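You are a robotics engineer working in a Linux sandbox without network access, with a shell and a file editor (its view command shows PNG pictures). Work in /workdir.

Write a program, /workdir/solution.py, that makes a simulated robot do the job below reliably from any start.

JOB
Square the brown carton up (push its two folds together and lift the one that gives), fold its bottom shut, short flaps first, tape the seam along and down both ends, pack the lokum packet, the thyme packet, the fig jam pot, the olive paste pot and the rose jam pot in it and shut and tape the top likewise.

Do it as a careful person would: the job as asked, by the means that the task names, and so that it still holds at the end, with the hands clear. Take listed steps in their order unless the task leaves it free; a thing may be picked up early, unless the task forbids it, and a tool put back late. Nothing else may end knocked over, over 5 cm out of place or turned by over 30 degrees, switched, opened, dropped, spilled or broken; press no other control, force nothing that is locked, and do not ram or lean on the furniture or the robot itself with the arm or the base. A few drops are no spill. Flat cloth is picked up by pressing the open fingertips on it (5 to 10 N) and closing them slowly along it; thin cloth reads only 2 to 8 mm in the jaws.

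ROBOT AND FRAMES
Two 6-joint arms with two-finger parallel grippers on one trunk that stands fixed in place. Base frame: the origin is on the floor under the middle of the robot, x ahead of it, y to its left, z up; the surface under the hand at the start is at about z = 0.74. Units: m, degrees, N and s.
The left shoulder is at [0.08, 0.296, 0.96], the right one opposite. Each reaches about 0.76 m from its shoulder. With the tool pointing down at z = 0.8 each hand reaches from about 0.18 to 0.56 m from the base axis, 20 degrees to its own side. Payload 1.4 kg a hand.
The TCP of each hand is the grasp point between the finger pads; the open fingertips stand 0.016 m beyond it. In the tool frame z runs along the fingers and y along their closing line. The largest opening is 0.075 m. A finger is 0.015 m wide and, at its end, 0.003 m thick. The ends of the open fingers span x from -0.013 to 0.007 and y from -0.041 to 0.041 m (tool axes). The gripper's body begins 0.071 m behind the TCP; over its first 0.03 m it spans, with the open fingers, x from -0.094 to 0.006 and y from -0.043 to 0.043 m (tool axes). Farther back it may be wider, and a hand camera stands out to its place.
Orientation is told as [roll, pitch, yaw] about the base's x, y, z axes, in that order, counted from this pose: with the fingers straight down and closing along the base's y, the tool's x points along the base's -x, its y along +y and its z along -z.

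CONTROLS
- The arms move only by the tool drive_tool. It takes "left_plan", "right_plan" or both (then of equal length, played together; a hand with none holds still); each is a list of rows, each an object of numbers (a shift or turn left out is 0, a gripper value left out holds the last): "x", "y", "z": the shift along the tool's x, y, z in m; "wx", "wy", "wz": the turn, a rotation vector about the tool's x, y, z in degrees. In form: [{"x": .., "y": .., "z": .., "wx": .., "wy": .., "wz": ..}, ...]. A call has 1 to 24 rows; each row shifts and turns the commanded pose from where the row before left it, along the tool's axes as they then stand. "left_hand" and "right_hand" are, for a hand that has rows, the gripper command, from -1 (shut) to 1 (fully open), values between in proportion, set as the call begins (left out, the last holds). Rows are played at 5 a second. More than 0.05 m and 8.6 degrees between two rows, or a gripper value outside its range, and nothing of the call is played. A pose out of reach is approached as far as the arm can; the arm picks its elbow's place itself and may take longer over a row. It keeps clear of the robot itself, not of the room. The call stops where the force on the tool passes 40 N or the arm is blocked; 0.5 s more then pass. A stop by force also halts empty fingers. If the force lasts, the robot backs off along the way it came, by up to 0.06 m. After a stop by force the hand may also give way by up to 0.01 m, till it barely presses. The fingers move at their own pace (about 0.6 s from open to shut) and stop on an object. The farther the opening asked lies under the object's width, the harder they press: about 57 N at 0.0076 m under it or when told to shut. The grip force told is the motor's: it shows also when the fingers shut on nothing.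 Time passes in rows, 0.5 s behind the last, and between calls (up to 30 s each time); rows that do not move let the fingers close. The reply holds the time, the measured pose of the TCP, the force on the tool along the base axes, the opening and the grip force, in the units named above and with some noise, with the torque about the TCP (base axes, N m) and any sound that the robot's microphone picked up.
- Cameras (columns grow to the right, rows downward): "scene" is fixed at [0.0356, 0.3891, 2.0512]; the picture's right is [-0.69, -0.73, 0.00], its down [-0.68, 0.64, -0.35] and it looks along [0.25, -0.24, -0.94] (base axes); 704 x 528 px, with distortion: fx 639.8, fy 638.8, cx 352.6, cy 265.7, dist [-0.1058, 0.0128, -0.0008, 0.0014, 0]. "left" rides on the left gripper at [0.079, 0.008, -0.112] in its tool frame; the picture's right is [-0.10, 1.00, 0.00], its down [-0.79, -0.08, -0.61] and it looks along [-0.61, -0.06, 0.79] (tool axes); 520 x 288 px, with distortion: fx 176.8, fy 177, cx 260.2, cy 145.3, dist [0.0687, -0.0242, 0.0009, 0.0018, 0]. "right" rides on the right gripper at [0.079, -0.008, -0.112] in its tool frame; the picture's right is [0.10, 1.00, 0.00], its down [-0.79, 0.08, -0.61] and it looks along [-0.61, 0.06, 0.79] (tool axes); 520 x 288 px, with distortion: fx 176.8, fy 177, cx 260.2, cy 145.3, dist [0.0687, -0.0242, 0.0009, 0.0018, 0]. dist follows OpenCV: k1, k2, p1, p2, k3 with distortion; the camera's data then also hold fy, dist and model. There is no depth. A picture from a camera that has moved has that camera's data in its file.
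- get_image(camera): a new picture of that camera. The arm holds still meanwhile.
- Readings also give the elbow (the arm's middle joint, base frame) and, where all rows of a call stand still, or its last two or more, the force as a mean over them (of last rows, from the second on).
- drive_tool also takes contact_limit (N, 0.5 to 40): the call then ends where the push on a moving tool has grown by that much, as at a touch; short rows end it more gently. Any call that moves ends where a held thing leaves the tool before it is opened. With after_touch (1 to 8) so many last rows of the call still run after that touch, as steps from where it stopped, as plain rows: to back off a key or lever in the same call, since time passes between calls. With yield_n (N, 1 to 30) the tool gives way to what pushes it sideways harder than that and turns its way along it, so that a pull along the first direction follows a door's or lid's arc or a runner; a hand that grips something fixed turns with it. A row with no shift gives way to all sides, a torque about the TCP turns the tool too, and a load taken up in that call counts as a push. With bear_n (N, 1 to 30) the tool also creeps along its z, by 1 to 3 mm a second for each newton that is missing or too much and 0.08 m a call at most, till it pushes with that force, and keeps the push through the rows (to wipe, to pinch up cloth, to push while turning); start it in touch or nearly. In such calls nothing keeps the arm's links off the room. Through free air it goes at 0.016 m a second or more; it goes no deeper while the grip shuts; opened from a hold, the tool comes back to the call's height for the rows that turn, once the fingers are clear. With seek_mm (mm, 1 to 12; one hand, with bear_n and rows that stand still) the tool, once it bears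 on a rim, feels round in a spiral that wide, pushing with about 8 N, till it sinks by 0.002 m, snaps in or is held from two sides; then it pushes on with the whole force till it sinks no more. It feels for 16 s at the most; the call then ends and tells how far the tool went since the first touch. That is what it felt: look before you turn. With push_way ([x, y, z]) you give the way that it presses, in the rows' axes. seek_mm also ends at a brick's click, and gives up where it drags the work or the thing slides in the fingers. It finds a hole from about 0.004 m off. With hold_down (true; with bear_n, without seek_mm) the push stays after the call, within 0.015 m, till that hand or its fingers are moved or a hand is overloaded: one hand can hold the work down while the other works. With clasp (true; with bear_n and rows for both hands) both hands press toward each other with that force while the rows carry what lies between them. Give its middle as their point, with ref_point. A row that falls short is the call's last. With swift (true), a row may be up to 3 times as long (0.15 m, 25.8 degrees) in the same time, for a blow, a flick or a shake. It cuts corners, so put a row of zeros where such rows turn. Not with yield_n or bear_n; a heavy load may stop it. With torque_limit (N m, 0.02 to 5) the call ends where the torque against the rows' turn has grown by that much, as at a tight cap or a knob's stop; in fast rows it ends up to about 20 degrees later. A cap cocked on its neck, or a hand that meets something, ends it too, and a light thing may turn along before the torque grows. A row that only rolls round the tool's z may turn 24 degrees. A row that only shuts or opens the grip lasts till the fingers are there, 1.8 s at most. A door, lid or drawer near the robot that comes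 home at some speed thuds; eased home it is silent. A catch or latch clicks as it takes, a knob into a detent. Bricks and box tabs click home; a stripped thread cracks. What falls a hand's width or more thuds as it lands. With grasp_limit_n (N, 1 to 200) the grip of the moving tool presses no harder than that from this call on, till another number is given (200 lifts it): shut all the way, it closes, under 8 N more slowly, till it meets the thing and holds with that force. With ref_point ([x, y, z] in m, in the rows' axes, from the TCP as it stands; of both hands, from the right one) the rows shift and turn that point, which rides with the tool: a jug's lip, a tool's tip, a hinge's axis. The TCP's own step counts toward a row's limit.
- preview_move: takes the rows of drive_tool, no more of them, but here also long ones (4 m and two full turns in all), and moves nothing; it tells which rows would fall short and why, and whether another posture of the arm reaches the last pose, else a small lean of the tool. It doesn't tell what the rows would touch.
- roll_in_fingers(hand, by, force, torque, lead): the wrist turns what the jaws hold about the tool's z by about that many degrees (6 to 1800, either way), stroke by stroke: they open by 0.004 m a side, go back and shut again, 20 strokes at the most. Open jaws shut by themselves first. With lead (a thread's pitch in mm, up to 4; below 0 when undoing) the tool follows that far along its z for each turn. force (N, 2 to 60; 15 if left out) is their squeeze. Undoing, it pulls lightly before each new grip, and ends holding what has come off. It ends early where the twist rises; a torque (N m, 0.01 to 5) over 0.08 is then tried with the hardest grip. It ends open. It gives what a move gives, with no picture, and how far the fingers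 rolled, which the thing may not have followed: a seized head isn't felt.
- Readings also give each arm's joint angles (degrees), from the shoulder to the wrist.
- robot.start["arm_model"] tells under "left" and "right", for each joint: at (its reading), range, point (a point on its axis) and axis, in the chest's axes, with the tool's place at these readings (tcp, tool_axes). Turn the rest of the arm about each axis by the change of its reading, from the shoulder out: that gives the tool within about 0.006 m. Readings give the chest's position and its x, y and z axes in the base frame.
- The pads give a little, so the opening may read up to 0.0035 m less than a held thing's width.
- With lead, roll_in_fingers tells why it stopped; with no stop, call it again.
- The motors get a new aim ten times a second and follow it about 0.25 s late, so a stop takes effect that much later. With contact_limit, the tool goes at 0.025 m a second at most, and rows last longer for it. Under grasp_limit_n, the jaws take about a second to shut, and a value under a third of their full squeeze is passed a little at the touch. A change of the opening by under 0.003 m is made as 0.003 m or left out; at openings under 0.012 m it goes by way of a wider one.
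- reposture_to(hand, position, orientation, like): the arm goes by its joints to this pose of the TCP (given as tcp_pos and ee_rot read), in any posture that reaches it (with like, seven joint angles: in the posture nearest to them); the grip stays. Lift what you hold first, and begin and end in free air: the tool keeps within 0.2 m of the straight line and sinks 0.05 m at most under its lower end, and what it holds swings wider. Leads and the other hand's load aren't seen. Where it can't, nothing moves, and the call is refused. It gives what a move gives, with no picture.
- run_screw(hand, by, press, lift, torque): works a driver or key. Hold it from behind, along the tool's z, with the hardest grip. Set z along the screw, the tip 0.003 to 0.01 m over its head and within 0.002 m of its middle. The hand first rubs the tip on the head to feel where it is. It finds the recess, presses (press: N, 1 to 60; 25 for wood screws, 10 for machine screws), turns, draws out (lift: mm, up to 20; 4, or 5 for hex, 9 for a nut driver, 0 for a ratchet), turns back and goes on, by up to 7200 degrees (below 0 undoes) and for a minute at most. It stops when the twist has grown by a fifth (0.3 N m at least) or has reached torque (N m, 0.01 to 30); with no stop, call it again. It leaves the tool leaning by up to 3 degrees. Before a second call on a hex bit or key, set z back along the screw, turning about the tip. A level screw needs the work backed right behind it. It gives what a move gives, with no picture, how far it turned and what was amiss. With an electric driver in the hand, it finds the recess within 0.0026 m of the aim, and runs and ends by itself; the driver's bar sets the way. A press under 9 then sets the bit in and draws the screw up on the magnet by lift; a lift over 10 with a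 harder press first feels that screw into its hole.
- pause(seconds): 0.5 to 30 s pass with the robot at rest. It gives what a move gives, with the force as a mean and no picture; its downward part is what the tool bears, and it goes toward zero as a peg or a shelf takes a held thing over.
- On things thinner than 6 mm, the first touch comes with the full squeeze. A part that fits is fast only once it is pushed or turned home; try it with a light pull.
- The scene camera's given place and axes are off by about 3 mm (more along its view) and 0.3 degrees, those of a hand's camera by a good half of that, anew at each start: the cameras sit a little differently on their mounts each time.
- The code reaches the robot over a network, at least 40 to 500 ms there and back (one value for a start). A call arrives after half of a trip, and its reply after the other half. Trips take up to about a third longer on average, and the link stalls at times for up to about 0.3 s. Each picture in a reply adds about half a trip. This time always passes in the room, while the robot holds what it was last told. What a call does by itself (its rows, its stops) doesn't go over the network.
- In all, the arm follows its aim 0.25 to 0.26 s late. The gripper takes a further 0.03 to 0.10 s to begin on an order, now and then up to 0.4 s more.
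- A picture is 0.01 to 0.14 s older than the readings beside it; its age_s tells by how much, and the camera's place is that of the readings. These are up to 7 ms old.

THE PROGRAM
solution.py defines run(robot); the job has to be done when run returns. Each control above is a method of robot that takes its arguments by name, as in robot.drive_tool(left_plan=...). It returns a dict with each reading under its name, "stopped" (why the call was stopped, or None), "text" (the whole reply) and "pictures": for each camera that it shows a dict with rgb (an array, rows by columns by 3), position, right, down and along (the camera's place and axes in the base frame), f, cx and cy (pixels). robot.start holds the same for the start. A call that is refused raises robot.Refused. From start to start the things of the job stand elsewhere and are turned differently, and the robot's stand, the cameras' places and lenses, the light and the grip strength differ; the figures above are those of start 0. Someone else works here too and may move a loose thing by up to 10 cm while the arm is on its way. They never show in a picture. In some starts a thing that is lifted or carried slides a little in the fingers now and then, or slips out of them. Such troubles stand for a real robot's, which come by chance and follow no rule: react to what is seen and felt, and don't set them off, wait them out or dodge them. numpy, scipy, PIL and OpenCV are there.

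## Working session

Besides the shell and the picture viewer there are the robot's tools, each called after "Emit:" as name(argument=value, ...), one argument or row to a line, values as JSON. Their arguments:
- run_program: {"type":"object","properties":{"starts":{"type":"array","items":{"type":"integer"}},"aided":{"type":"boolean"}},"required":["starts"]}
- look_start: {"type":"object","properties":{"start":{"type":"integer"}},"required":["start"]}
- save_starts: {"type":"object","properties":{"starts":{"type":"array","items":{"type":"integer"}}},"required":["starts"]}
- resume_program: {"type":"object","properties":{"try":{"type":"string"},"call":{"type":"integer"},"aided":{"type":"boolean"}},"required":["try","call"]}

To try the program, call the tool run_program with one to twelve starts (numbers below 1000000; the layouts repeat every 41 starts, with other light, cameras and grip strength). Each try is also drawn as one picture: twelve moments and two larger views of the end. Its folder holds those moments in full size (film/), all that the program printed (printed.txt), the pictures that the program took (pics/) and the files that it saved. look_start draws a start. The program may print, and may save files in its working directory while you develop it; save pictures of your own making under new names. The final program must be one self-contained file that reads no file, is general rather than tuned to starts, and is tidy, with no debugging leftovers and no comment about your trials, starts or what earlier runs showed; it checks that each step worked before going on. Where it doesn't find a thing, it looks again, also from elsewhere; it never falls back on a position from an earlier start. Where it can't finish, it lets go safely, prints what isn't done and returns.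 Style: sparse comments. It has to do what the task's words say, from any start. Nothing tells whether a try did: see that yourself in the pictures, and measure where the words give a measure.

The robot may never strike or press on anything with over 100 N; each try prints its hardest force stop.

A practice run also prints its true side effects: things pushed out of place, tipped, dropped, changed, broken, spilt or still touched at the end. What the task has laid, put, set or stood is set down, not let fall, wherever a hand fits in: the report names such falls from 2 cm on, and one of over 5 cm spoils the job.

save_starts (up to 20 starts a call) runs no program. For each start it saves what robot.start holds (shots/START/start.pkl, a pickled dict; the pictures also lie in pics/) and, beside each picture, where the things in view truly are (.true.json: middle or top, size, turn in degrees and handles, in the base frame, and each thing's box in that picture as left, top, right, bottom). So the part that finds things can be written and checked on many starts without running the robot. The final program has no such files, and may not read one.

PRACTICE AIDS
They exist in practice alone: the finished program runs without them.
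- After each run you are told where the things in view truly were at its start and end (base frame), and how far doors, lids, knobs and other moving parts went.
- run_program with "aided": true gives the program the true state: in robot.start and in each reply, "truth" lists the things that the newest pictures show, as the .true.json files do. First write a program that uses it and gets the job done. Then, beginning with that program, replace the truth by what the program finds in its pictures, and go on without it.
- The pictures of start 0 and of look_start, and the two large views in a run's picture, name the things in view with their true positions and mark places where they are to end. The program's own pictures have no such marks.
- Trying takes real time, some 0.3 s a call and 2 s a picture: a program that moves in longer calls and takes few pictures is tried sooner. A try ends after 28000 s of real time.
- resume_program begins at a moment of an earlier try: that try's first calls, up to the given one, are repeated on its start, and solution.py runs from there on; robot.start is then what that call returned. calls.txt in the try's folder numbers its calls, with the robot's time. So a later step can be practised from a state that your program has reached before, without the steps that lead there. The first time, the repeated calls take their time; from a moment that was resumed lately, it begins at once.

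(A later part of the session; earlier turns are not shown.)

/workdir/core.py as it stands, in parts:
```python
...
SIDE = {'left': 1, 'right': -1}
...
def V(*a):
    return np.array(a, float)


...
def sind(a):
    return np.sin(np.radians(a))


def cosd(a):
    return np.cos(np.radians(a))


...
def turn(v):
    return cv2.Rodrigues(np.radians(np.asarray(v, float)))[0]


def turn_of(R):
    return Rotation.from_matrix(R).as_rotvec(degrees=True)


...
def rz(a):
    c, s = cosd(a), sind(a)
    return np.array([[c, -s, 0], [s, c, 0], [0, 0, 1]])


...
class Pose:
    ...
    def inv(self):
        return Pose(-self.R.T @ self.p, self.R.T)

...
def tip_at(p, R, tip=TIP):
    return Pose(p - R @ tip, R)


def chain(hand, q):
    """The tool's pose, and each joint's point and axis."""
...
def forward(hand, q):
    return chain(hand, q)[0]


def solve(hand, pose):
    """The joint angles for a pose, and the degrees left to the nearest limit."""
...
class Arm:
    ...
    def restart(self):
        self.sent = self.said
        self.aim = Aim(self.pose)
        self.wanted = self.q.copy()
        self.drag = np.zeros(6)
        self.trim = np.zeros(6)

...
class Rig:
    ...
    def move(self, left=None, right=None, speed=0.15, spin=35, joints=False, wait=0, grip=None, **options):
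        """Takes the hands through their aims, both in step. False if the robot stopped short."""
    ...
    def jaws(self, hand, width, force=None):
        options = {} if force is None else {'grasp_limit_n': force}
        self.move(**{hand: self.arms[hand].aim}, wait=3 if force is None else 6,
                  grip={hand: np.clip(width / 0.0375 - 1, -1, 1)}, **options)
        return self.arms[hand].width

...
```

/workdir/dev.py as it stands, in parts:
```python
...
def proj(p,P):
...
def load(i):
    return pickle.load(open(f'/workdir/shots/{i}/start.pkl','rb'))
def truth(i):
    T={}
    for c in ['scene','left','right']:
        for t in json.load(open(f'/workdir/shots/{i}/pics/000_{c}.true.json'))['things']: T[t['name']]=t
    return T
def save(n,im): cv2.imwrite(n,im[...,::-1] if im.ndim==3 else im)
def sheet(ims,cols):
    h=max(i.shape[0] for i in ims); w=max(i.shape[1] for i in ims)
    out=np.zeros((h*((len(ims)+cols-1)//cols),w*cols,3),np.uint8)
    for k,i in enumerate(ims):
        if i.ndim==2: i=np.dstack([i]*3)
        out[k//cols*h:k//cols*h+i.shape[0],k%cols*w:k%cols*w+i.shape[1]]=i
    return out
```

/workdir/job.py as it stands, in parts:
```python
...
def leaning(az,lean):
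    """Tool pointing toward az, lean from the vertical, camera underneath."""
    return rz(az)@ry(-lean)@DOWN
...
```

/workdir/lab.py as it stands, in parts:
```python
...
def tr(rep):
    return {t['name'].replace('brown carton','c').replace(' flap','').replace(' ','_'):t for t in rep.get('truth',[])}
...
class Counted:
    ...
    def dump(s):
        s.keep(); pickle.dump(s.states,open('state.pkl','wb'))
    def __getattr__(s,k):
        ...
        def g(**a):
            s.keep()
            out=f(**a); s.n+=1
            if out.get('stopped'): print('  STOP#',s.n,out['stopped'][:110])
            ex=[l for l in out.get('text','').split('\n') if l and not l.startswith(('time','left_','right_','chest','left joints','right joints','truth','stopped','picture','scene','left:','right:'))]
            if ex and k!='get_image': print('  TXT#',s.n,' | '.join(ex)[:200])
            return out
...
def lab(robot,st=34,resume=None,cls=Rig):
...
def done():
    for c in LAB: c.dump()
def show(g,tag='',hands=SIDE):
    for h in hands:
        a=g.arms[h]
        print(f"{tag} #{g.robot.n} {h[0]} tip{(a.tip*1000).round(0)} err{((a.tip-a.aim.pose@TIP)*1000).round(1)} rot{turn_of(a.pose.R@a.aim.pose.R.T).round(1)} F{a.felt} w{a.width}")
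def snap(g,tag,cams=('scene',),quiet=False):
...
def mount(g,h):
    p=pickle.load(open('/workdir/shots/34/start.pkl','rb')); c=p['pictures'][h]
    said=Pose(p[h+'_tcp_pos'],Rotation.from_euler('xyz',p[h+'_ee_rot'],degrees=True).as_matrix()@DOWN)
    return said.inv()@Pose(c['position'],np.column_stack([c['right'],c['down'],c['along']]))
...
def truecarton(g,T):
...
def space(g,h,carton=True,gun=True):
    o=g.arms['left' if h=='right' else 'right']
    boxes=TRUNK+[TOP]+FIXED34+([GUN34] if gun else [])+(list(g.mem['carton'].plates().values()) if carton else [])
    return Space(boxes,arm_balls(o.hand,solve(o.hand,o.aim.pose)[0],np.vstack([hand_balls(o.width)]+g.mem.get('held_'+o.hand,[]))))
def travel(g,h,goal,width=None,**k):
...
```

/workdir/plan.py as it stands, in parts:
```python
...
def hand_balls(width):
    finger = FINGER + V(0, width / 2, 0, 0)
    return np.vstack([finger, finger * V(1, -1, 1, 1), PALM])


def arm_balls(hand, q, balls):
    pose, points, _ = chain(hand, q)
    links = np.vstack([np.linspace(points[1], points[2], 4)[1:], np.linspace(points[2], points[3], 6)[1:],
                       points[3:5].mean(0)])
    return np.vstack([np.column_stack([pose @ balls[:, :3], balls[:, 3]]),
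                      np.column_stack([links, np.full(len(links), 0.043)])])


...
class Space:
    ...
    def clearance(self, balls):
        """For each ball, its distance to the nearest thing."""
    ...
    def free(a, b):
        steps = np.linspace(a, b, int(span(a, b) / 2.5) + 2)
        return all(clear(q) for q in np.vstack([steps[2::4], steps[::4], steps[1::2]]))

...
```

```bash
cd /workdir && cat > solution.py <<'E'
import sys
sys.path.insert(0,'/workdir')
from job import *
import dev
def run(robot):
    g=lab(robot,st=None); T=tr(robot.start); c=truecarton(g,T)
    for h in SIDE: g.arms[h].offset=V(0,2,-2.5,3.5,0,0); g.arms[h].restart()
    rng=np.random.default_rng(int(1e4*abs(g.left.felt).sum()))
    park={h:Pose((.2,.55*SIDE[h],1.05),rz(55*SIDE[h])@DOWN) for h in SIDE}
    for h in SIDE: travel(g,h,park[h])
    snap(g,'p',['scene','left','right'],True)
    for h in SIDE:
        M=mount(g,h); sp=space(g,h); qs=[]; g.jaws(h,0)
        while len(qs)<44:
            R=rz(rng.uniform(-180,180))@ry(-rng.uniform(0,75))@rz(rng.uniform(-180,180))@DOWN
            P=Pose((rng.uniform(.25,.62),SIDE[h]*rng.uniform(-.2,.45),rng.uniform(.79,1.0)),R); q,room=solve(h,P)
            if room<10 or sp.clearance(arm_balls(h,q,hand_balls(0))).min()<.04: continue
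            C=(P@M).inv(); n=0
            for t in [(.69,y,z) for y in (-.3,-.15,0) for z in (.78,.92)]:
                v=C@V(*t); n+=v[2]>0 and abs(v[0]/v[2])<1.3 and -.75<v[1]/v[2]<(.05 if abs(v[0]/v[2])<.5 else .7)
            if n>=3: qs.append(q)
        now=g.arms[h].q
        for k in range(44):
            q=qs.pop(int(np.argmin([np.abs((x-now)*V(1,1,1,1,1,.6)).max() for x in qs]))); now=q
            travel(g,h,forward(h,q)); g.move(**{h:g.arms[h].aim},wait=1); snap(g,f'v{k:02d}',[h],True)
        for j,(p,az,lean) in enumerate([((.46,.1),-30,30)] if h=='left' else [((.33,-.4),40,35)]):
            P=tip_at(V(*p,TABLE),leaning(az,lean)); travel(g,h,P+.05*Z); g.move(**{h:P},speed=.04)
            for k,f in enumerate([(0,0,-5),(0,0,-20),(7,0,-20),(-7,0,-20),(0,7,-20),(0,-7,-20),(0,0,-5)]):
                g.move(**{h:Aim(P,f)},wait=2); show(g,'',[h]) if k<2 else 0; snap(g,f'w{k}',[h],True)
            g.move(**{h:[P,P+.06*Z]})
        travel(g,h,park[h])
    done()
E
python dry.py | grep -v '^ *#' | tail
```

```text
   TIGHT left call 1 0.5 [-60.  14.  73.  87.  90.  -5.]
   TIGHT right call 2 0.5 [-60.  13.  73.  88.  90.  -5.]
   TIGHT left call 6 0.5 [-60.  14.  73.  87.  90.  -5.]
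   TIGHT left call 7 0.6 [-22.  35.  90.  61.  54. -19.]
   TIGHT left call 156 0.5 [-60.  13.  73.  88.  91.  -5.]
   TIGHT right call 157 0.5 [-60.  13.  73.  88.  90.  -5.]
   TIGHT right call 307 0.5 [-60.  14.  73.  88.  91.  -5.]
dry time 346.4000000000002
```

```bash
cd /workdir && sed -i 's/Pose((.2,.55\*SIDE\[h\],1.05),rz(55\*SIDE\[h\])@DOWN)/Pose((.22,.56*SIDE[h],1.0),leaning(55*SIDE[h],15))/' solution.py && python dry.py | grep -v '^ *#' | tail
```

```text
dry time 345.00000000000017
```

Emit:
run_program(
  starts=[34,75,116],
  aided=true,
)

```text
start 34: the program ran to its end; ended at 335 s after 307 calls; force stops 0; side effects: none; picture: runs/054_start34/film.png
truly, at the start (base frame, m): brown carton middle [0.444, -0.048, 0.742], turned -100.0 degrees; lokum packet middle [0.545, 0.395, 0.759], turned -77.0 degrees; brown carton inside top [0.4, -0.04, 0.813], turned -100.0 degrees; thyme packet middle [0.571, 0.278, 0.761], turned -77.0 degrees; fig jam pot middle [0.614, 0.441, 0.765], turned -77.0 degrees; olive paste pot middle [0.632, 0.363, 0.765], turned -77.0 degrees; rose jam pot middle [0.649, 0.285, 0.765], turned -77.0 degrees; brown carton left bottom flap middle [0.368, -0.004, 0.748], turned to 0.0 degrees (shut 90.0, open 0.0); brown carton front bottom flap middle [0.359, -0.033, 0.742], turned to 0.0 degrees (shut 90.0, open 0.0); brown carton back bottom flap middle [0.334, -0.171, 0.751], turned to 0.0 degrees (shut 90.0, open 0.0); brown carton left wall middle [0.449, -0.019, 0.748], turned to 2.0 degrees (shut 90.0, open 0.0); brown carton back wall middle [0.419, -0.186, 0.751], turned to 178.0 degrees (shut 90.0, open 0.0); brown carton left top flap middle [0.53, -0.033, 0.748], turned to 0.0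 degrees (shut 90.0, open 0.0); brown carton front top flap middle [0.529, -0.063, 0.742], turned to 0.0 degrees (shut 90.0, open 0.0); brown carton back top flap middle [0.504, -0.201, 0.751], turned to 0.0 degrees (shut 90.0, open 0.0)
truly, at the end (base frame, m): brown carton middle [0.444, -0.048, 0.742], turned -100.0 degrees; lokum packet middle [0.545, 0.395, 0.759], turned -77.0 degrees; brown carton inside top [0.4, -0.04, 0.813], turned -100.0 degrees; thyme packet middle [0.571, 0.278, 0.761], turned -77.0 degrees; fig jam pot middle [0.614, 0.441, 0.765], turned -77.0 degrees; olive paste pot middle [0.632, 0.363, 0.765], turned -77.0 degrees; rose jam pot middle [0.649, 0.285, 0.765], turned -77.0 degrees; red tape gun middle [0.514, -0.446, 0.769], turned 7.0 degrees
truly, parts that move: brown carton left bottom flap turns from 90 (shut) to 0 (open) degrees: 0 at the start, 0 to 0 on the way, 0 at the end; brown carton front bottom flap turns from 90 (shut) to 0 (open) degrees: 0 at the start, 0 to 0 on the way, 0 at the end; brown carton back bottom flap turns from 90 (shut) to 0 (open) degrees: 0 at the start, 0 to 0 on the way, 0 at the end; brown carton left wall turns from 90 (shut) to 0 (open) degrees: 2 at the start, 2 to 2 on the way, 2 at the end; brown carton back wall turns from 90 (shut) to 0 (open) degrees: 178 at the start, 178 to 178 on the way, 178 at the end; brown carton left top flap turns from 90 (shut) to 0 (open) degrees: 0 at the start, 0 to 0 on the way, 0 at the end; brown carton front top flap turns from 90 (shut) to 0 (open) degrees: 0 at the start, 0 to 0 on the way, 0 at the end; brown carton back top flap turns from 90 (shut) to 0 (open) degrees: 0 at the start, 0 to 0 on the way, 0 at the end
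 stops so far: 1
  TXT# 179 stops so far: 1
  TXT# 180 stops so far: 1
  TXT# 182 stops so far: 1
  TXT# 183 stops so far: 1
  TXT# 185 stops so far: 1
  TXT# 186 stops so far: 1
  TXT# 188 stops so far: 1
  TXT# 189 stops so far: 1
  TXT# 191 stops so far: 1
  TXT# 192 stops so far: 1
  TXT# 194 stops so far: 1
  TXT# 195 stops so far: 1
  TXT# 197 stops so far: 1
  TXT# 198 stops so far: 1
  TXT# 200 stops so far: 1
  TXT# 201 stops so far: 1
  TXT# 203 stops so far: 1
  TXT# 204 stops so far: 1
  TXT# 206 stops so far: 1
  TXT# 207 stops so far: 1
  TXT# 209 stops so far: 1
  TXT# 210 stops so far: 1
  TXT# 212 stops so far: 1
  TXT# 213 stops so far: 1
  TXT# 215 stops so far: 1
  TXT# 216 stops so far: 1
  TXT# 218 stops so far: 1
  TXT# 219 stops so far: 1
  TXT# 221 stops so far: 1
  TXT# 222 stops so far: 1
  TXT# 224 stops so far: 1
  TXT# 225 stops so far: 1
  TXT# 227 stops so far: 1
  TXT# 228 stops so far: 1
  TXT# 230 stops so far: 1
  TXT# 231 stops so far: 1
  TXT# 233 stops so far: 1
  TXT# 234 stops so far: 1
  TXT# 236 stops so far: 1
  TXT# 237 stops so far: 1
  TXT# 239 stops so far: 1
  TXT# 240 stops so far: 1
  TXT# 242 stops so far: 1
  TXT# 243 stops so far: 1
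  TXT# 245 stops so far: 1
  TXT# 246 stops so far: 1
  TXT# 248 stops so far: 1
  TXT# 249 stops so far: 1
  TXT# 251 stops so far: 1
  TXT# 252 stops so far: 1
  TXT# 254 stops so far: 1
  TXT# 255 stops so far: 1
  TXT# 257 stops so far: 1
  TXT# 258 stops so far: 1
  TXT# 260 stops so far: 1
  TXT# 261 stops so far: 1
  TXT# 263 stops so far: 1
  TXT# 264 stops so far: 1
  TXT# 266 stops so far: 1
  TXT# 267 stops so far: 1
  TXT# 269 stops so far: 1
  TXT# 270 stops so far: 1
  TXT# 272 stops so far: 1
  TXT# 273 stops so far: 1
  TXT# 275 stops so far: 1
  TXT# 276 stops so far: 1
  TXT# 278 stops so far: 1
  TXT# 279 stops so far: 1
  TXT# 281 stops so far: 1
  TXT# 282 stops so far: 1
  TXT# 284 stops so far: 1
  TXT# 285 stops so far: 1
  TXT# 287 stops so far: 1
  TXT# 288 stops so far: 1
  TXT# 290 stops so far: 1
  TXT# 291 stops so far: 1
  TXT# 292 stops so far: 1
 #292 r tip[ 326. -397.  744.] err[-4.1  3.3  4.1] rot[ 0.6  0.7 -0.5] F[-5.4 -2.3 19.4] w0.0
  TXT# 294 stops so far: 1
 #294 r tip[ 321. -396.  739.] err[-9.3  3.5 -1.2] rot[ 0.7  2.  -1.4] F[-5.4 -3.6 31.7] w0.0
  TXT# 296 stops so far: 1
  TXT# 298 stops so far: 1
  TXT# 300 stops so far: 1
  TXT# 302 stops so far: 1
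  TXT# 304 stops so far: 1
  TXT# 306 stops so far: 1
  TXT# 307 stops so far: 1

start 75: the program ran to its end; ended at 335 s after 308 calls; force stops 0; side effects: none; picture: runs/054_start75/film.png
truly, at the start (base frame, m): brown carton middle [0.444, -0.048, 0.742], turned -100.0 degrees; lokum packet middle [0.545, 0.395, 0.759], turned -77.0 degrees; brown carton inside top [0.4, -0.04, 0.813], turned -100.0 degrees; thyme packet middle [0.571, 0.278, 0.761], turned -77.0 degrees; fig jam pot middle [0.614, 0.441, 0.765], turned -77.0 degrees; olive paste pot middle [0.632, 0.363, 0.765], turned -77.0 degrees; rose jam pot middle [0.649, 0.285, 0.765], turned -77.0 degrees; brown carton left bottom flap middle [0.368, -0.004, 0.748], turned to 0.0 degrees (shut 90.0, open 0.0); brown carton front bottom flap middle [0.359, -0.033, 0.742], turned to 0.0 degrees (shut 90.0, open 0.0); brown carton back bottom flap middle [0.334, -0.171, 0.751], turned to 0.0 degrees (shut 90.0, open 0.0); brown carton left wall middle [0.449, -0.019, 0.748], turned to 2.0 degrees (shut 90.0, open 0.0); brown carton back wall middle [0.419, -0.186, 0.751], turned to 178.0 degrees (shut 90.0, open 0.0); brown carton left top flap middle [0.53, -0.033, 0.748], turned to 0.0 degrees (shut 90.0, open 0.0); brown carton front top flap middle [0.529, -0.063, 0.742], turned to 0.0 degrees (shut 90.0, open 0.0); brown carton back top flap middle [0.504, -0.201, 0.751], turned to 0.0 degrees (shut 90.0, open 0.0)
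truly, at the end (base frame, m): brown carton middle [0.444, -0.048, 0.742], turned -100.0 degrees; lokum packet middle [0.545, 0.395, 0.759], turned -77.0 degrees; brown carton inside top [0.4, -0.04, 0.813], turned -100.0 degrees; thyme packet middle [0.571, 0.278, 0.761], turned -77.0 degrees; fig jam pot middle [0.614, 0.441, 0.765], turned -77.0 degrees; olive paste pot middle [0.632, 0.363, 0.765], turned -77.0 degrees; rose jam pot middle [0.649, 0.285, 0.765], turned -77.0 degrees; red tape gun middle [0.514, -0.446, 0.769], turned 7.0 degrees
truly, parts that move: brown carton left bottom flap turns from 90 (shut) to 0 (open) degrees: 0 at the start, 0 to 0 on the way, 0 at the end; brown carton front bottom flap turns from 90 (shut) to 0 (open) degrees: 0 at the start, 0 to 0 on the way, 0 at the end; brown carton back bottom flap turns from 90 (shut) to 0 (open) degrees: 0 at the start, 0 to 0 on the way, 0 at the end; brown carton left wall turns from 90 (shut) to 0 (open) degrees: 2 at the start, 2 to 2 on the way, 2 at the end; brown carton back wall turns from 90 (shut) to 0 (open) degrees: 178 at the start, 178 to 178 on the way, 178 at the end; brown carton left top flap turns from 90 (shut) to 0 (open) degrees: 0 at the start, 0 to 0 on the way, 0 at the end; brown carton front top flap turns from 90 (shut) to 0 (open) degrees: 0 at the start, 0 to 0 on the way, 0 at the end; brown carton back top flap turns from 90 (shut) to 0 (open) degrees: 0 at the start, 0 to 0 on the way, 0 at the end
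 stops so far: 1
  TXT# 180 stops so far: 1
  TXT# 182 stops so far: 1
  TXT# 183 stops so far: 1
  TXT# 185 stops so far: 1
  TXT# 186 stops so far: 1
  TXT# 188 stops so far: 1
  TXT# 189 stops so far: 1
  TXT# 191 stops so far: 1
  TXT# 192 stops so far: 1
  TXT# 194 stops so far: 1
  TXT# 195 stops so far: 1
  TXT# 197 stops so far: 1
  TXT# 198 stops so far: 1
  TXT# 200 stops so far: 1
  TXT# 201 stops so far: 1
  TXT# 203 stops so far: 1
  TXT# 204 stops so far: 1
  TXT# 206 stops so far: 1
  TXT# 207 stops so far: 1
  TXT# 209 stops so far: 1
  TXT# 210 stops so far: 1
  TXT# 212 stops so far: 1
  TXT# 213 stops so far: 1
  TXT# 215 stops so far: 1
  TXT# 216 stops so far: 1
  TXT# 218 stops so far: 1
  TXT# 219 stops so far: 1
  TXT# 221 stops so far: 1
  TXT# 222 stops so far: 1
  TXT# 224 stops so far: 1
  TXT# 225 stops so far: 1
  TXT# 227 stops so far: 1
  TXT# 228 stops so far: 1
  TXT# 230 stops so far: 1
  TXT# 231 stops so far: 1
  TXT# 233 stops so far: 1
  TXT# 234 stops so far: 1
  TXT# 236 stops so far: 1
  TXT# 237 stops so far: 1
  TXT# 239 stops so far: 1
  TXT# 240 stops so far: 1
  TXT# 242 stops so far: 1
  TXT# 243 stops so far: 1
  TXT# 245 stops so far: 1
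  TXT# 246 stops so far: 1
  TXT# 248 stops so far: 1
  TXT# 249 stops so far: 1
  TXT# 251 stops so far: 1
  TXT# 252 stops so far: 1
  TXT# 254 stops so far: 1
  TXT# 255 stops so far: 1
  TXT# 257 stops so far: 1
  TXT# 258 stops so far: 1
  TXT# 260 stops so far: 1
  TXT# 261 stops so far: 1
  TXT# 263 stops so far: 1
  TXT# 264 stops so far: 1
  TXT# 266 stops so far: 1
  TXT# 267 stops so far: 1
  TXT# 269 stops so far: 1
  TXT# 270 stops so far: 1
  TXT# 272 stops so far: 1
  TXT# 273 stops so far: 1
  TXT# 275 stops so far: 1
  TXT# 276 stops so far: 1
  TXT# 278 stops so far: 1
  TXT# 279 stops so far: 1
  TXT# 281 stops so far: 1
  TXT# 282 stops so far: 1
  TXT# 284 stops so far: 1
  TXT# 285 stops so far: 1
  TXT# 287 stops so far: 1
  TXT# 288 stops so far: 1
  TXT# 290 stops so far: 1
  TXT# 291 stops so far: 1
  TXT# 292 stops so far: 1
  TXT# 293 stops so far: 1
 #293 r tip[ 327. -399.  745.] err[-3.   0.9  4.6] rot[ 0.6  0.1 -0.3] F[-3.3  1.1 14.9] w0.0
  TXT# 295 stops so far: 1
 #295 r tip[ 322. -399.  740.] err[-7.8  0.9  0.3] rot[ 0.6  1.1 -0.7] F[-3.4 -1.3 27.1] w0.0
  TXT# 297 stops so far: 1
  TXT# 299 stops so far: 1
  TXT# 301 stops so far: 1
  TXT# 303 stops so far: 1
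  TXT# 305 stops so far: 1
  TXT# 307 stops so far: 1
  TXT# 308 stops so far: 1

start 116: the program ran to its end; ended at 371 s after 309 calls; force stops 0; side effects: none; picture: runs/054_start116/film.png
truly, at the start (base frame, m): brown carton middle [0.444, -0.048, 0.742], turned -100.0 degrees; lokum packet middle [0.545, 0.395, 0.759], turned -77.0 degrees; brown carton inside top [0.4, -0.04, 0.813], turned -100.0 degrees; thyme packet middle [0.571, 0.278, 0.761], turned -77.0 degrees; fig jam pot middle [0.614, 0.441, 0.765], turned -77.0 degrees; olive paste pot middle [0.632, 0.363, 0.765], turned -77.0 degrees; rose jam pot middle [0.649, 0.285, 0.765], turned -77.0 degrees; brown carton left bottom flap middle [0.368, -0.004, 0.748], turned to 0.0 degrees (shut 90.0, open 0.0); brown carton front bottom flap middle [0.359, -0.033, 0.742], turned to 0.0 degrees (shut 90.0, open 0.0); brown carton back bottom flap middle [0.334, -0.171, 0.751], turned to 0.0 degrees (shut 90.0, open 0.0); brown carton left wall middle [0.449, -0.019, 0.748], turned to 2.0 degrees (shut 90.0, open 0.0); brown carton back wall middle [0.419, -0.186, 0.751], turned to 178.0 degrees (shut 90.0, open 0.0); brown carton left top flap middle [0.53, -0.033, 0.748], turned to 0.0 degrees (shut 90.0, open 0.0); brown carton front top flap middle [0.529, -0.063, 0.742], turned to 0.0 degrees (shut 90.0, open 0.0); brown carton back top flap middle [0.504, -0.201, 0.751], turned to 0.0 degrees (shut 90.0, open 0.0)
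truly, at the end (base frame, m): brown carton middle [0.444, -0.048, 0.742], turned -100.0 degrees; lokum packet middle [0.545, 0.395, 0.759], turned -77.0 degrees; brown carton inside top [0.4, -0.04, 0.813], turned -100.0 degrees; thyme packet middle [0.571, 0.278, 0.761], turned -77.0 degrees; fig jam pot middle [0.614, 0.441, 0.765], turned -77.0 degrees; olive paste pot middle [0.632, 0.363, 0.765], turned -77.0 degrees; rose jam pot middle [0.649, 0.285, 0.765], turned -77.0 degrees; red tape gun middle [0.514, -0.446, 0.769], turned 7.0 degrees
truly, parts that move: brown carton left bottom flap turns from 90 (shut) to 0 (open) degrees: 0 at the start, 0 to 0 on the way, 0 at the end; brown carton front bottom flap turns from 90 (shut) to 0 (open) degrees: 0 at the start, 0 to 0 on the way, 0 at the end; brown carton back bottom flap turns from 90 (shut) to 0 (open) degrees: 0 at the start, 0 to 0 on the way, 0 at the end; brown carton left wall turns from 90 (shut) to 0 (open) degrees: 2 at the start, 2 to 2 on the way, 2 at the end; brown carton back wall turns from 90 (shut) to 0 (open) degrees: 178 at the start, 178 to 178 on the way, 178 at the end; brown carton left top flap turns from 90 (shut) to 0 (open) degrees: 0 at the start, 0 to 0 on the way, 0 at the end; brown carton front top flap turns from 90 (shut) to 0 (open) degrees: 0 at the start, 0 to 0 on the way, 0 at the end; brown carton back top flap turns from 90 (shut) to 0 (open) degrees: 0 at the start, 0 to 0 on the way, 0 at the end
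 stops so far: 1
  TXT# 182 stops so far: 1
  TXT# 183 stops so far: 1
  TXT# 185 stops so far: 1
  TXT# 186 stops so far: 1
  TXT# 188 stops so far: 1
  TXT# 189 stops so far: 1
  TXT# 191 stops so far: 1
  TXT# 192 stops so far: 1
  TXT# 194 stops so far: 1
  TXT# 195 stops so far: 1
  TXT# 197 stops so far: 1
  TXT# 198 stops so far: 1
  TXT# 200 stops so far: 1
  TXT# 201 stops so far: 1
  TXT# 203 stops so far: 1
  TXT# 204 stops so far: 1
  TXT# 206 stops so far: 1
  TXT# 207 stops so far: 1
  TXT# 209 stops so far: 1
  TXT# 210 stops so far: 1
  TXT# 212 stops so far: 1
  TXT# 213 stops so far: 1
  TXT# 215 stops so far: 1
  TXT# 216 stops so far: 1
  TXT# 218 stops so far: 1
  TXT# 219 stops so far: 1
  TXT# 221 stops so far: 1
  TXT# 222 stops so far: 1
  TXT# 224 stops so far: 1
  TXT# 225 stops so far: 1
  TXT# 227 stops so far: 1
  TXT# 228 stops so far: 1
  TXT# 230 stops so far: 1
  TXT# 231 stops so far: 1
  TXT# 233 stops so far: 1
  TXT# 234 stops so far: 1
  TXT# 236 stops so far: 1
  TXT# 237 stops so far: 1
  TXT# 239 stops so far: 1
  TXT# 240 stops so far: 1
  TXT# 242 stops so far: 1
  TXT# 243 stops so far: 1
  TXT# 245 stops so far: 1
  TXT# 246 stops so far: 1
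  TXT# 248 stops so far: 1
  TXT# 249 stops so far: 1
  TXT# 251 stops so far: 1
  TXT# 252 stops so far: 1
  TXT# 254 stops so far: 1
  TXT# 255 stops so far: 1
  TXT# 257 stops so far: 1
  TXT# 258 stops so far: 1
  TXT# 260 stops so far: 1
  TXT# 261 stops so far: 1
  TXT# 263 stops so far: 1
  TXT# 264 stops so far: 1
  TXT# 266 stops so far: 1
  TXT# 267 stops so far: 1
  TXT# 269 stops so far: 1
  TXT# 270 stops so far: 1
  TXT# 272 stops so far: 1
  TXT# 273 stops so far: 1
  TXT# 275 stops so far: 1
  TXT# 276 stops so far: 1
  TXT# 278 stops so far: 1
  TXT# 279 stops so far: 1
  TXT# 281 stops so far: 1
  TXT# 282 stops so far: 1
  TXT# 284 stops so far: 1
  TXT# 285 stops so far: 1
  TXT# 287 stops so far: 1
  TXT# 288 stops so far: 1
  TXT# 289 stops so far: 1
  TXT# 291 stops so far: 1
  TXT# 292 stops so far: 1
  TXT# 293 stops so far: 1
  TXT# 294 stops so far: 1
 #294 r tip[ 328. -398.  745.] err[-1.9  1.7  4.9] rot[ 0.6  0.4 -0.9] F[-3.   1.4 13.4] w0.0
  TXT# 296 stops so far: 1
 #296 r tip[ 324. -399.  742.] err[-6.1  1.2  1.7] rot[ 0.4  1.1 -1.3] F[-2.7 -1.8 25.3] w0.0
  TXT# 298 stops so far: 1
  TXT# 300 stops so far: 1
  TXT# 302 stops so far: 1
  TXT# 304 stops so far: 1
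  TXT# 306 stops so far: 1
  TXT# 308 stops so far: 1
  TXT# 309 stops so far: 1
```

```bash
cd /workdir && sed -i "s/'truth','stopped',/'truth','stopped','stops so',/" lab.py && grep -v 'stops so' runs/054_start34/printed.txt | cut -c1-200; grep -h STOP runs/054*/printed.txt
python - <<'E'
from dev import *
import glob
fs=sorted(glob.glob('runs/054_start75/pics/sv*_left.png'))[::5]+sorted(glob.glob('runs/054_start116/pics/sv*_right.png'))[::8]
save('v/a.png',sheet([cv2.resize(cv2.imread(f)[::-1,::-1,::-1],None,fx=.75,fy=.75,interpolation=cv2.INTER_AREA) for f in fs],5))
E
```

```text
 #141 l tip[458. 100. 743.] err[-1.7  0.4  2.9] rot[-0.   0.2  0. ] F[-1.2  0.   8.6] w0.0
 #143 l tip[453. 101. 738.] err[-6.9  0.6 -2.1] rot[ 0.5  1.1 -0.1] F[-3.3  2.4 23.6] w0.0
  STOP# 147 stopped in row 7 (left hand): the arm was blocked (hand on something outside); the commanded pose is now the m
 #292 r tip[ 326. -397.  744.] err[-4.1  3.3  4.1] rot[ 0.6  0.7 -0.5] F[-5.4 -2.3 19.4] w0.0
 #294 r tip[ 321. -396.  739.] err[-9.3  3.5 -1.2] rot[ 0.7  2.  -1.4] F[-5.4 -3.6 31.7] w0.0
  STOP# 147 stopped in row 7 (left hand): the arm was blocked (hand on something outside); the commanded pose is now the m
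  STOP# 147 stopped in row 7 (left hand): the arm was blocked (hand on something outside); the commanded pose is now the m
  STOP# 147 stopped in row 7 (left hand): the arm was blocked (hand on something outside); the commanded pose is now the m
```

View /workdir/v/a.png

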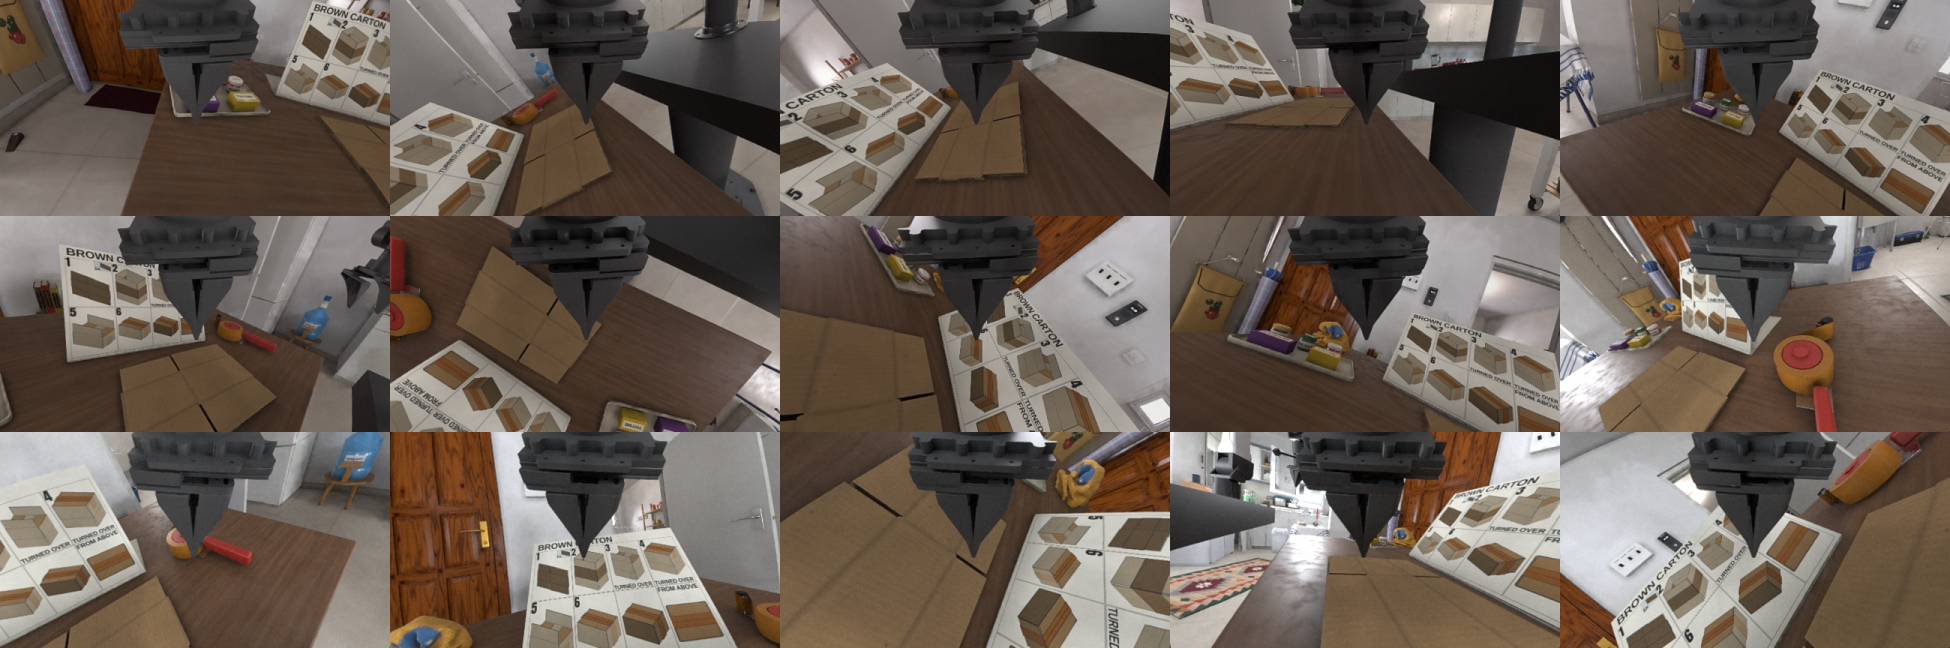

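```bash
mkdir -p /workdir/cal && cd /workdir && cat > cal/feat.py <<'E'
import sys,glob,pickle; sys.path.insert(0,'/workdir')
from core import *
def rays(p,uv):
    K=np.array([[p['f'],0,p['cx']],[0,p['fy'],p['cy']],[0,0,1]])
    n=cv2.undistortPointsIter(np.float64(uv).reshape(-1,1,2),K,np.array(p['dist']),None,None,(3,30,1e-9)).reshape(-1,2)
    n=np.c_[n,np.ones(len(n))]; return n/np.linalg.norm(n,axis=1)[:,None]
sift=cv2.SIFT_create(contrastThreshold=.015,enable_precise_upscale=True)
for st in (34,75,116):
    V_=[]
    for f in sorted(glob.glob(f'runs/054_start{st}/pics/s*.pkl')):
        r=pickle.load(open(f,'rb')); h=list(r['pictures'])[0]; p=r['pictures'][h]
        V_.append(dict(name=f.split('/')[-1][1:-4],h=h,p=p,q=r['q'].get(h),cam=Pose(p['position'],Rotation.from_matrix(np.c_[p['right'],p['down'],p['along']]).as_matrix())))
    mask={'scene':None}
    for h in SIDE:
        A=np.array([v['p']['rgb'] for v in V_ if v['h']==h and v['name'][0]=='v']).astype(float)
        sat=np.percentile(np.abs(A[...,0]-A[...,2])/(A.sum(3)+10),80,axis=0); hi=np.percentile(A.sum(3),80,axis=0)
        m=ndi.binary_opening((sat<.04)&(hi<330),iterations=2); mask[h]=(~ndi.binary_dilation(m,iterations=5)).astype(np.uint8)
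    for v in V_:
        k,d=sift.detectAndCompute(cv2.cvtColor(v['p']['rgb'],cv2.COLOR_RGB2GRAY),mask[v['h']])
        v['uv']=np.array([x.pt for x in k]); v['ray']=rays(v['p'],v['uv']); d=np.sqrt(d/d.sum(1)[:,None]); v['d']=d.astype(np.float32); v['size']=np.array([x.size for x in k])
    M=[]
    for i,a in enumerate(V_):
        for j,b in enumerate(V_[:i]):
            S=a['d']@b['d'].T; k=S.argmax(1); n=np.arange(len(k)); s1=S[n,k]; mut=S.argmax(0)[k]==n; S[n,k]=0; s2=S.max(1)
            ok=mut&((1-s1)<.55*(1-s2))
            if ok.sum()>=6: M+=[(i,j,x,y) for x,y in zip(n[ok],k[ok])]
    for v in V_: del v['d']
    print(st,len(V_),np.mean([len(v['uv']) for v in V_]),len(M),mask['left'].mean())
    pickle.dump((V_,np.array(M)),open(f'cal/m{st}.pkl','wb'))
E
time python cal/feat.py
cat > cal/ba.py <<'E'
import sys,pickle; sys.path.insert(0,'/workdir')
from core import *
import scipy.sparse as sp
np.set_printoptions(precision=2,suppress=True,linewidth=200)
def system(Vs,M,cams,scale):
    A=np.array([Vs[i]['ray'][x] for i,_,x,_ in M]) if 'A' not in cache else cache['A']; cache['A']=A
    B=np.array([Vs[j]['ray'][y] for _,j,_,y in M]) if 'B' not in cache else cache['B']; cache['B']=B
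    R=np.array([c.R for c in cams]); P=np.array([c.p for c in cams]); i,j=M[:,0],M[:,1]
    a=np.einsum('nij,nj->ni',R[i],A); b=np.einsum('nij,nj->ni',R[j],B); t=P[j]-P[i]
    ta,tb,ab=np.cross(t,a),np.cross(t,b),np.cross(a,b); d=np.sqrt((ta**2).sum(1)+(tb**2).sum(1))+1e-9
    e=(ab*t).sum(1)/d; k=(e/d)[:,None]
    dt=(ab-k*(np.cross(a,ta)+np.cross(b,tb)))/d[:,None]
    da=np.cross(a,-tb-k*np.cross(ta,t))/d[:,None]; db=np.cross(b,ta-k*np.cross(tb,t))/d[:,None]
    front=((ta*ab).sum(1)<.02*d*0+1e-4)|True
    w=1/(1+(e/scale)**2)**2*(np.linalg.norm(t,axis=1)>.03)
    J=sp.csr_matrix((np.c_[da,-dt,db,dt].ravel(),(np.c_[6*i[:,None]+np.arange(6),6*j[:,None]+np.arange(6)]).ravel(),np.arange(len(M)+1)*12),shape=(len(M),6*len(cams)))
    JW=J.multiply(w[:,None]).tocsr(); s=.003**2*4
    return (J.T@JW).toarray()/s,-(JW.T@e)/s,e
def twist(c,c0): return np.r_[np.radians(turn_of(c.R@c0.R.T)),c.p-c0.p]
def moved(c,x): return Pose(c.p+x[3:],turn(np.degrees(x[:3]))@c.R)
def jointJ(h,q,cam):
    _,pts,spins=chain(h,q); return np.radians(1)*np.c_[spins,np.cross(spins,cam.p-pts)].T
if __name__=='__main__':
  for st in (34,75,116):
    cache={}; Vs,M=pickle.load(open(f'cal/m{st}.pkl','rb')); n=len(Vs)
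    for v in Vs:
        if v['q'] is not None: v['mount']=forward(v['h'],v['q']).inv()@v['cam']
    off={h:V(0,2,-2.5,3.5,0,0) for h in SIDE}
    cam=lambda v:v['cam'] if v['q'] is None else forward(v['h'],v['q']+off[v['h']])@v['mount']
    for scale in (.1,.06,.04,.03,.02,.02,.015,.015):
        cams=[cam(v) for v in Vs]; H,gr,e=system(Vs,M,cams,scale); T=np.zeros((6*n,12))
        for k,v in enumerate(Vs):
            if v['q'] is not None: o=6*(v['h']=='right'); T[6*k:6*k+6,o:o+6]=jointJ(v['h'],v['q']+off[v['h']],cams[k])
        x=np.linalg.solve(T.T@H@T+np.eye(12),T.T@gr); off['left']+=x[:6]; off['right']+=x[6:]
    print(st,off,'med',np.median(np.abs(e))*177)
    base=[cam(v) for v in Vs]; cams=list(base); prior=np.tile(np.r_[[1/.03**2]*3,[1/.01**2]*3],n)
    for scale in (.02,.015,.01,.007,.005,.004,.004,.004):
        H,gr,e=system(Vs,M,cams,scale); x0=np.concatenate([twist(c,b) for c,b in zip(cams,base)])
        x=np.linalg.solve(H+np.diag(prior),gr-prior*x0); cams=[moved(c,x[6*k:6*k+6]) for k,c in enumerate(cams)]
    x0=np.array([twist(c,b) for c,b in zip(cams,base)]); sd=np.sqrt(np.diag(np.linalg.inv(H+np.diag(prior)))).reshape(-1,6)
    print('  free med',np.median(np.abs(e))*177,'inl',(np.abs(e)<.006).mean(),'rms rot',np.degrees(x0[:,:3].std(0)),'pos',x0[:,3:].std(0)*1000,'sd',np.median(sd,0)*1000)
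    pickle.dump((cams,H,off),open(f'cal/b{st}.pkl','wb'))
E
time python cal/ba.py
```

```text
34 105 803.6952380952381 145879 0.9651041666666667
75 105 623.3523809523809 122266 0.8722689636752137
116 105 791.5904761904762 129527 0.8783854166666667
34 {'left': array([-0.45,  1.05,  0.39,  2.7 ,  0.14, -0.62]), 'right': array([ 0.63,  1.12, -1.18,  3.47,  0.7 , -1.87])} med 0.9168492707323452
  free med 0.30554347807896465 inl 0.6786103551573565 rms rot [0.27 0.38 0.22] pos [2.17 1.75 2.02] sd [2.56 3.14 2.73 1.41 1.5  1.4 ]
75 {'left': array([-0.46,  0.62, -0.42,  4.02,  0.08, -0.6 ]), 'right': array([ 0.71,  0.8 , -1.45,  3.89,  0.59, -1.71])} med 0.9257419464809408
  free med 0.27205622776168176 inl 0.7249685112786874 rms rot [0.29 0.41 0.23] pos [3.64 2.28 2.48] sd [2.77 3.29 2.92 1.38 1.57 1.39]
116 {'left': array([-0.46,  1.32, -0.14,  3.12,  0.08, -0.91]), 'right': array([ 0.46,  1.14, -1.26,  3.46,  0.76, -1.81])} med 0.8437092575364821
  free med 0.2979680100066277 inl 0.6985493372038263 rms rot [0.34 0.44 0.22] pos [1.81 2.08 2.02] sd [2.64 3.29 2.78 1.38 1.45 1.4 ]
real	0m26.432s
user	0m45.132s
sys	0m1.120s

real	0m6.556s
user	0m9.228s
sys	0m0.268s
```

```bash
cd /workdir && cat > cal/model.py <<'E'
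from ba import *
import ba
def grav(h,q,mg=V(-.04,0,-.09)):
    pose,pts,spins=chain(h,q)
    ms=[((pts[1]+pts[2])/2,1.47,2),((pts[2]+pts[3])/2,.98,3),((pts[3]+pts[4])/2,.47,4),(pts[4],.4,5),(pose@mg,.8,6)]
    return sum(m*9.81*np.cross(spins,c-pts)@-Z*(np.arange(6)<n) for c,m,n in ms)
def feats(h,q,last):
    t=grav(h,q); F={}
    for k in range(6):
        e=np.eye(6)[k]
        F[f'g{k}']=e*t[k]
        for w in (.02,.1,.3,1): F[f's{k}_{w}']=e*np.tanh(t[k]/w)
        F[f'dir{k}']=e*np.sign(q[k]-last[k]); F[f'lin{k}']=e*q[k]/57
        for m in (1,2): F[f'sin{m}_{k}']=e*sind(m*q[k]); F[f'cos{m}_{k}']=e*cosd(m*q[k])
    return F
def load():
  D=[]
  for st in (34,75,116):
    Vs,M=pickle.load(open(f'cal/m{st}.pkl','rb')); cams,H,off=pickle.load(open(f'cal/b{st}.pkl','rb')); n=len(Vs)
    ba.cache={}; H,gr,e=system(Vs,M,cams,.004)
    y=np.zeros((n,6)); B=np.zeros((n,6,30)); FF={}; last={}; free=np.zeros((n,6))
    for k,v in sorted(enumerate(Vs),key=lambda kv:kv[1]['name']):
        h=v['h']
        if h=='scene': y[k]=twist(cams[k],v['cam']); B[k,:,24:]=np.eye(6); continue
        m=forward(h,v['q']).inv()@v['cam']; c=forward(h,v['q']+off[h])@m; J=jointJ(h,v['q']+off[h],c); y[k]=twist(cams[k],c)+J@off[h]
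        o=12*(h=='right'); B[k,:,o:o+6]=J; B[k,:3,o+6:o+9]=c.R; B[k,3:,o+9:o+12]=c.R
        for name,f in feats(h,v['q'],last.get(h,v['q'])).items(): FF.setdefault(name,np.zeros((2,n,6)))[int(h=='right'),k]=J@f
        v['J']=J; last[h]=v['q']
        if v['name'][0]=='w': free[k]=1
    C=np.linalg.inv(H+1e-3*np.eye(6*n))+np.diag(np.where(free.ravel()>0,1,np.tile(np.r_[[.0007**2]*3,[.0003**2]*3],n)))
    L=np.linalg.cholesky(np.linalg.inv(C)).T
    D.append(dict(st=st,y=y.ravel(),B=B.reshape(-1,30),F={k:f.reshape(2,-1) for k,f in FF.items()},L=L,Vs=Vs,cams=cams))
  return D
PRI=np.r_[[1/3]*6,[1/.003]*3,[1/.002]*3,[1/3]*6,[1/.003]*3,[1/.002]*3,[1/.005]*3,[1/.003]*3]
def fit(d,names,split=True):
    cols=[c for k in names for c in (d['F'][k] if split else [d['F'][k].sum(0)])]
    A=np.vstack([d['L']@np.column_stack([d['B']]+cols),np.diag(np.r_[PRI,[.2]*len(cols)])]); b=np.r_[d['L']@d['y'],np.zeros(30+len(cols))]
    x=np.linalg.lstsq(A,b,rcond=None)[0]; return ((A@x-b)**2).sum(),x
if __name__=='__main__':
    D=load(); names=[]; print([round(fit(d,[])[0]) for d in D])
    for it in range(9):
        sc=sorted((sum(fit(d,names+[k])[0] for d in D),k) for k in D[0]['F'] if k not in names)
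        names.append(sc[0][1]); print([(round(a),k) for a,k in sc[:4]])
    for d in D:
        x=fit(d,names)[1]; print(d['st'],'L',x[:6],'R',x[12:18],'mount',x[6:12]*1000,x[18:24]*1000,'scene',x[24:30]*1000); print('   ',*[f'{k}:{x[30+2*i]:.2f}/{x[31+2*i]:.2f}' for i,k in enumerate(names)])
E
time python cal/model.py
```

```text
Traceback (most recent call last):
  File "/workdir/cal/model.py", line 40, in <module>
    D=load(); names=[]; print([round(fit(d,[])[0]) for d in D])
  File "/workdir/cal/model.py", line 31, in load
    L=np.linalg.cholesky(np.linalg.inv(C)).T
      ~~~~~~~~~~~~~~~~~~^^^^^^^^^^^^^^^^^^
numpy.linalg.LinAlgError: Matrix is not positive definite

real	0m1.021s
user	0m1.197s
sys	0m0.148s
```

```bash
cd /workdir && sed -i 's/C=np.linalg.inv(H+1e-3\*np.eye(6\*n))/C=np.linalg.inv(H+100*np.eye(6*n))/; s/L=np.linalg.cholesky(np.linalg.inv(C)).T/L=np.linalg.inv(np.linalg.cholesky((C+C.T)\/2))/' cal/model.py && time python cal/model.py
```

```text
[3144, 3021, 2687]
[(5606, 'dir0'), (7847, 's3_0.3'), (7865, 's3_1'), (7986, 'g3')]
[(4502, 's3_1'), (4525, 's3_0.3'), (4642, 'g3'), (4752, 's3_0.1')]
[(3124, 's4_0.3'), (3188, 'sin2_4'), (3195, 's4_0.1'), (3195, 'cos1_4')]
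[(2614, 'g1'), (2720, 'sin2_1'), (2727, 'sin1_1'), (2736, 'lin1')]
[(2306, 'dir1'), (2463, 'dir4'), (2498, 'dir5'), (2530, 's3_0.02')]
[(2139, 'dir4'), (2186, 'dir5'), (2227, 's3_0.02'), (2235, 's3_0.1')]
[(2017, 'dir5'), (2066, 's3_0.02'), (2073, 's3_0.1'), (2102, 's4_0.1')]
[(1939, 's3_0.02'), (1945, 's3_0.1'), (1980, 's3_0.3'), (1981, 's4_0.1')]
[(1893, 'g3'), (1901, 's4_0.1'), (1902, 'lin2'), (1903, 's4_0.02')]
34 L [-0.11  0.6   0.03  3.11 -0.   -0.68] R [ 0.53  0.3  -0.15  2.75  0.66 -1.79] mount [-0.9   2.9   2.11  1.14 -0.92 -1.92] [-0.37  0.28 -0.07  0.59  2.36 -0.39] scene [-4.77 13.01  4.71 -1.99  0.3  -1.04]
    dir0:-0.16/-0.14 s3_1:0.19/-0.02 s4_0.3:0.42/0.21 g1:0.03/0.04 dir1:-0.05/-0.05 dir4:-0.03/-0.04 dir5:-0.04/-0.05 s3_0.02:0.12/0.18 g3:0.25/0.27
75 L [-0.17  0.65  0.05  3.18  0.03 -0.58] R [ 0.49  0.24 -0.09  2.81  0.6  -1.54] mount [ 1.56  1.05  0.25  1.48 -0.57 -2.74] [-0.16 -1.56 -1.99  1.75  1.51  4.53] scene [-4.35 11.03  4.52 -2.61  1.91  0.11]
    dir0:-0.16/-0.13 s3_1:0.42/0.10 s4_0.3:0.39/0.23 g1:0.03/0.04 dir1:-0.05/-0.06 dir4:-0.05/-0.05 dir5:-0.05/-0.05 s3_0.02:0.06/0.13 g3:0.15/0.16
116 L [-0.11  0.68  0.02  3.07  0.02 -0.76] R [ 0.5   0.33 -0.07  2.63  0.66 -1.61] mount [-3.09  2.99  2.24  0.03 -2.31 -0.07] [-5.74 -1.74 -1.76  0.38  0.23  0.75] scene [-4.53 18.47  3.86 -5.04  1.16  0.26]
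    dir0:-0.16/-0.13 s3_1:-0.28/0.42 s4_0.3:0.38/0.17 g1:0.04/0.04 dir1:-0.05/-0.05 dir4:-0.06/-0.08 dir5:-0.05/-0.04 s3_0.02:0.20/0.09 g3:0.46/0.02
real	0m3.908s
user	0m6.292s
sys	0m0.244s
```

```bash
cd /workdir
cat > /tmp/c1.py <<'E'
import sys; sys.path.insert(0,'/workdir')
from dev import *
from core import *
import matplotlib; matplotlib.use('Agg'); import matplotlib.pyplot as plt
def col(p,P):
    uv=proj(p,P); h,w=p['rgb'].shape[:2]; ok=np.isfinite(uv).all(1); uv=uv[ok]; uv=uv[(uv[:,0]>1)&(uv[:,0]<w-2)&(uv[:,1]>1)&(uv[:,1]<h-2)]
    return cv2.GaussianBlur(p['rgb'].astype(np.float32),(0,0),.7)[np.round(uv[:,1]).astype(int),np.round(uv[:,0]).astype(int)]
rng=np.random.default_rng(0); S={}
for i in range(40):
    p=load(i)['pictures']['scene']; T=truth(i)
    tab=col(p,np.c_[rng.uniform(.33,.8,600),rng.uniform(-.6,.5,600),np.full(600,.74)])
    L=np.log(tab+3); red=L[:,0]-L[:,2]; ye=L[:,1]-.5*(L[:,0]+L[:,2]); k=(red>.2)&(ye<.02); ref=np.median(L[k],0)
    if i<40: print(np.exp(ref).round(0),end=' ')
    S.setdefault('table',[]).append(L[k][:40]-ref)
    for n,t in T.items():
        if n=='brown carton back wall': P=V(*t['centre'])+np.c_[rng.uniform(-.05,.05,(40,2)),np.zeros(40)]
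        elif n.endswith('pot'): a=rng.uniform(0,6.3,40); P=V(*t['centre'])+np.c_[.019*np.cos(a),.019*np.sin(a),np.full(40,.0215)]
        elif n.endswith('packet'): P=V(*t['centre'])+np.c_[rng.uniform(-.4,.4,40)*t['size'][0],rng.choice([-.42,.42],40)*t['size'][1],np.full(40,t['size'][2]/2)]@rz(t['yaw']).T
        else: continue
        S.setdefault(n,[]).append(np.log(col(p,P)+3)-ref)
fig,ax=plt.subplots(1,2,figsize=(16,8))
for n,v in S.items():
    L=np.vstack(v); red=L[:,0]-L[:,2]; ye=L[:,1]-.5*(L[:,0]+L[:,2]); ax[0].plot(red,ye,'.',ms=2,label=n); ax[1].plot(L.mean(1),ye,'.',ms=2)
ax[0].legend(markerscale=8); ax[0].grid(); ax[1].grid(); plt.tight_layout(); plt.savefig('/workdir/v/a.png',dpi=80)
E
python /tmp/c1.py
```

```text
Traceback (most recent call last):
  File "/tmp/c1.py", line 4, in <module>
    import matplotlib; matplotlib.use('Agg'); import matplotlib.pyplot as plt
    ^^^^^^^^^^^^^^^^^
ModuleNotFoundError: No module named 'matplotlib'
```

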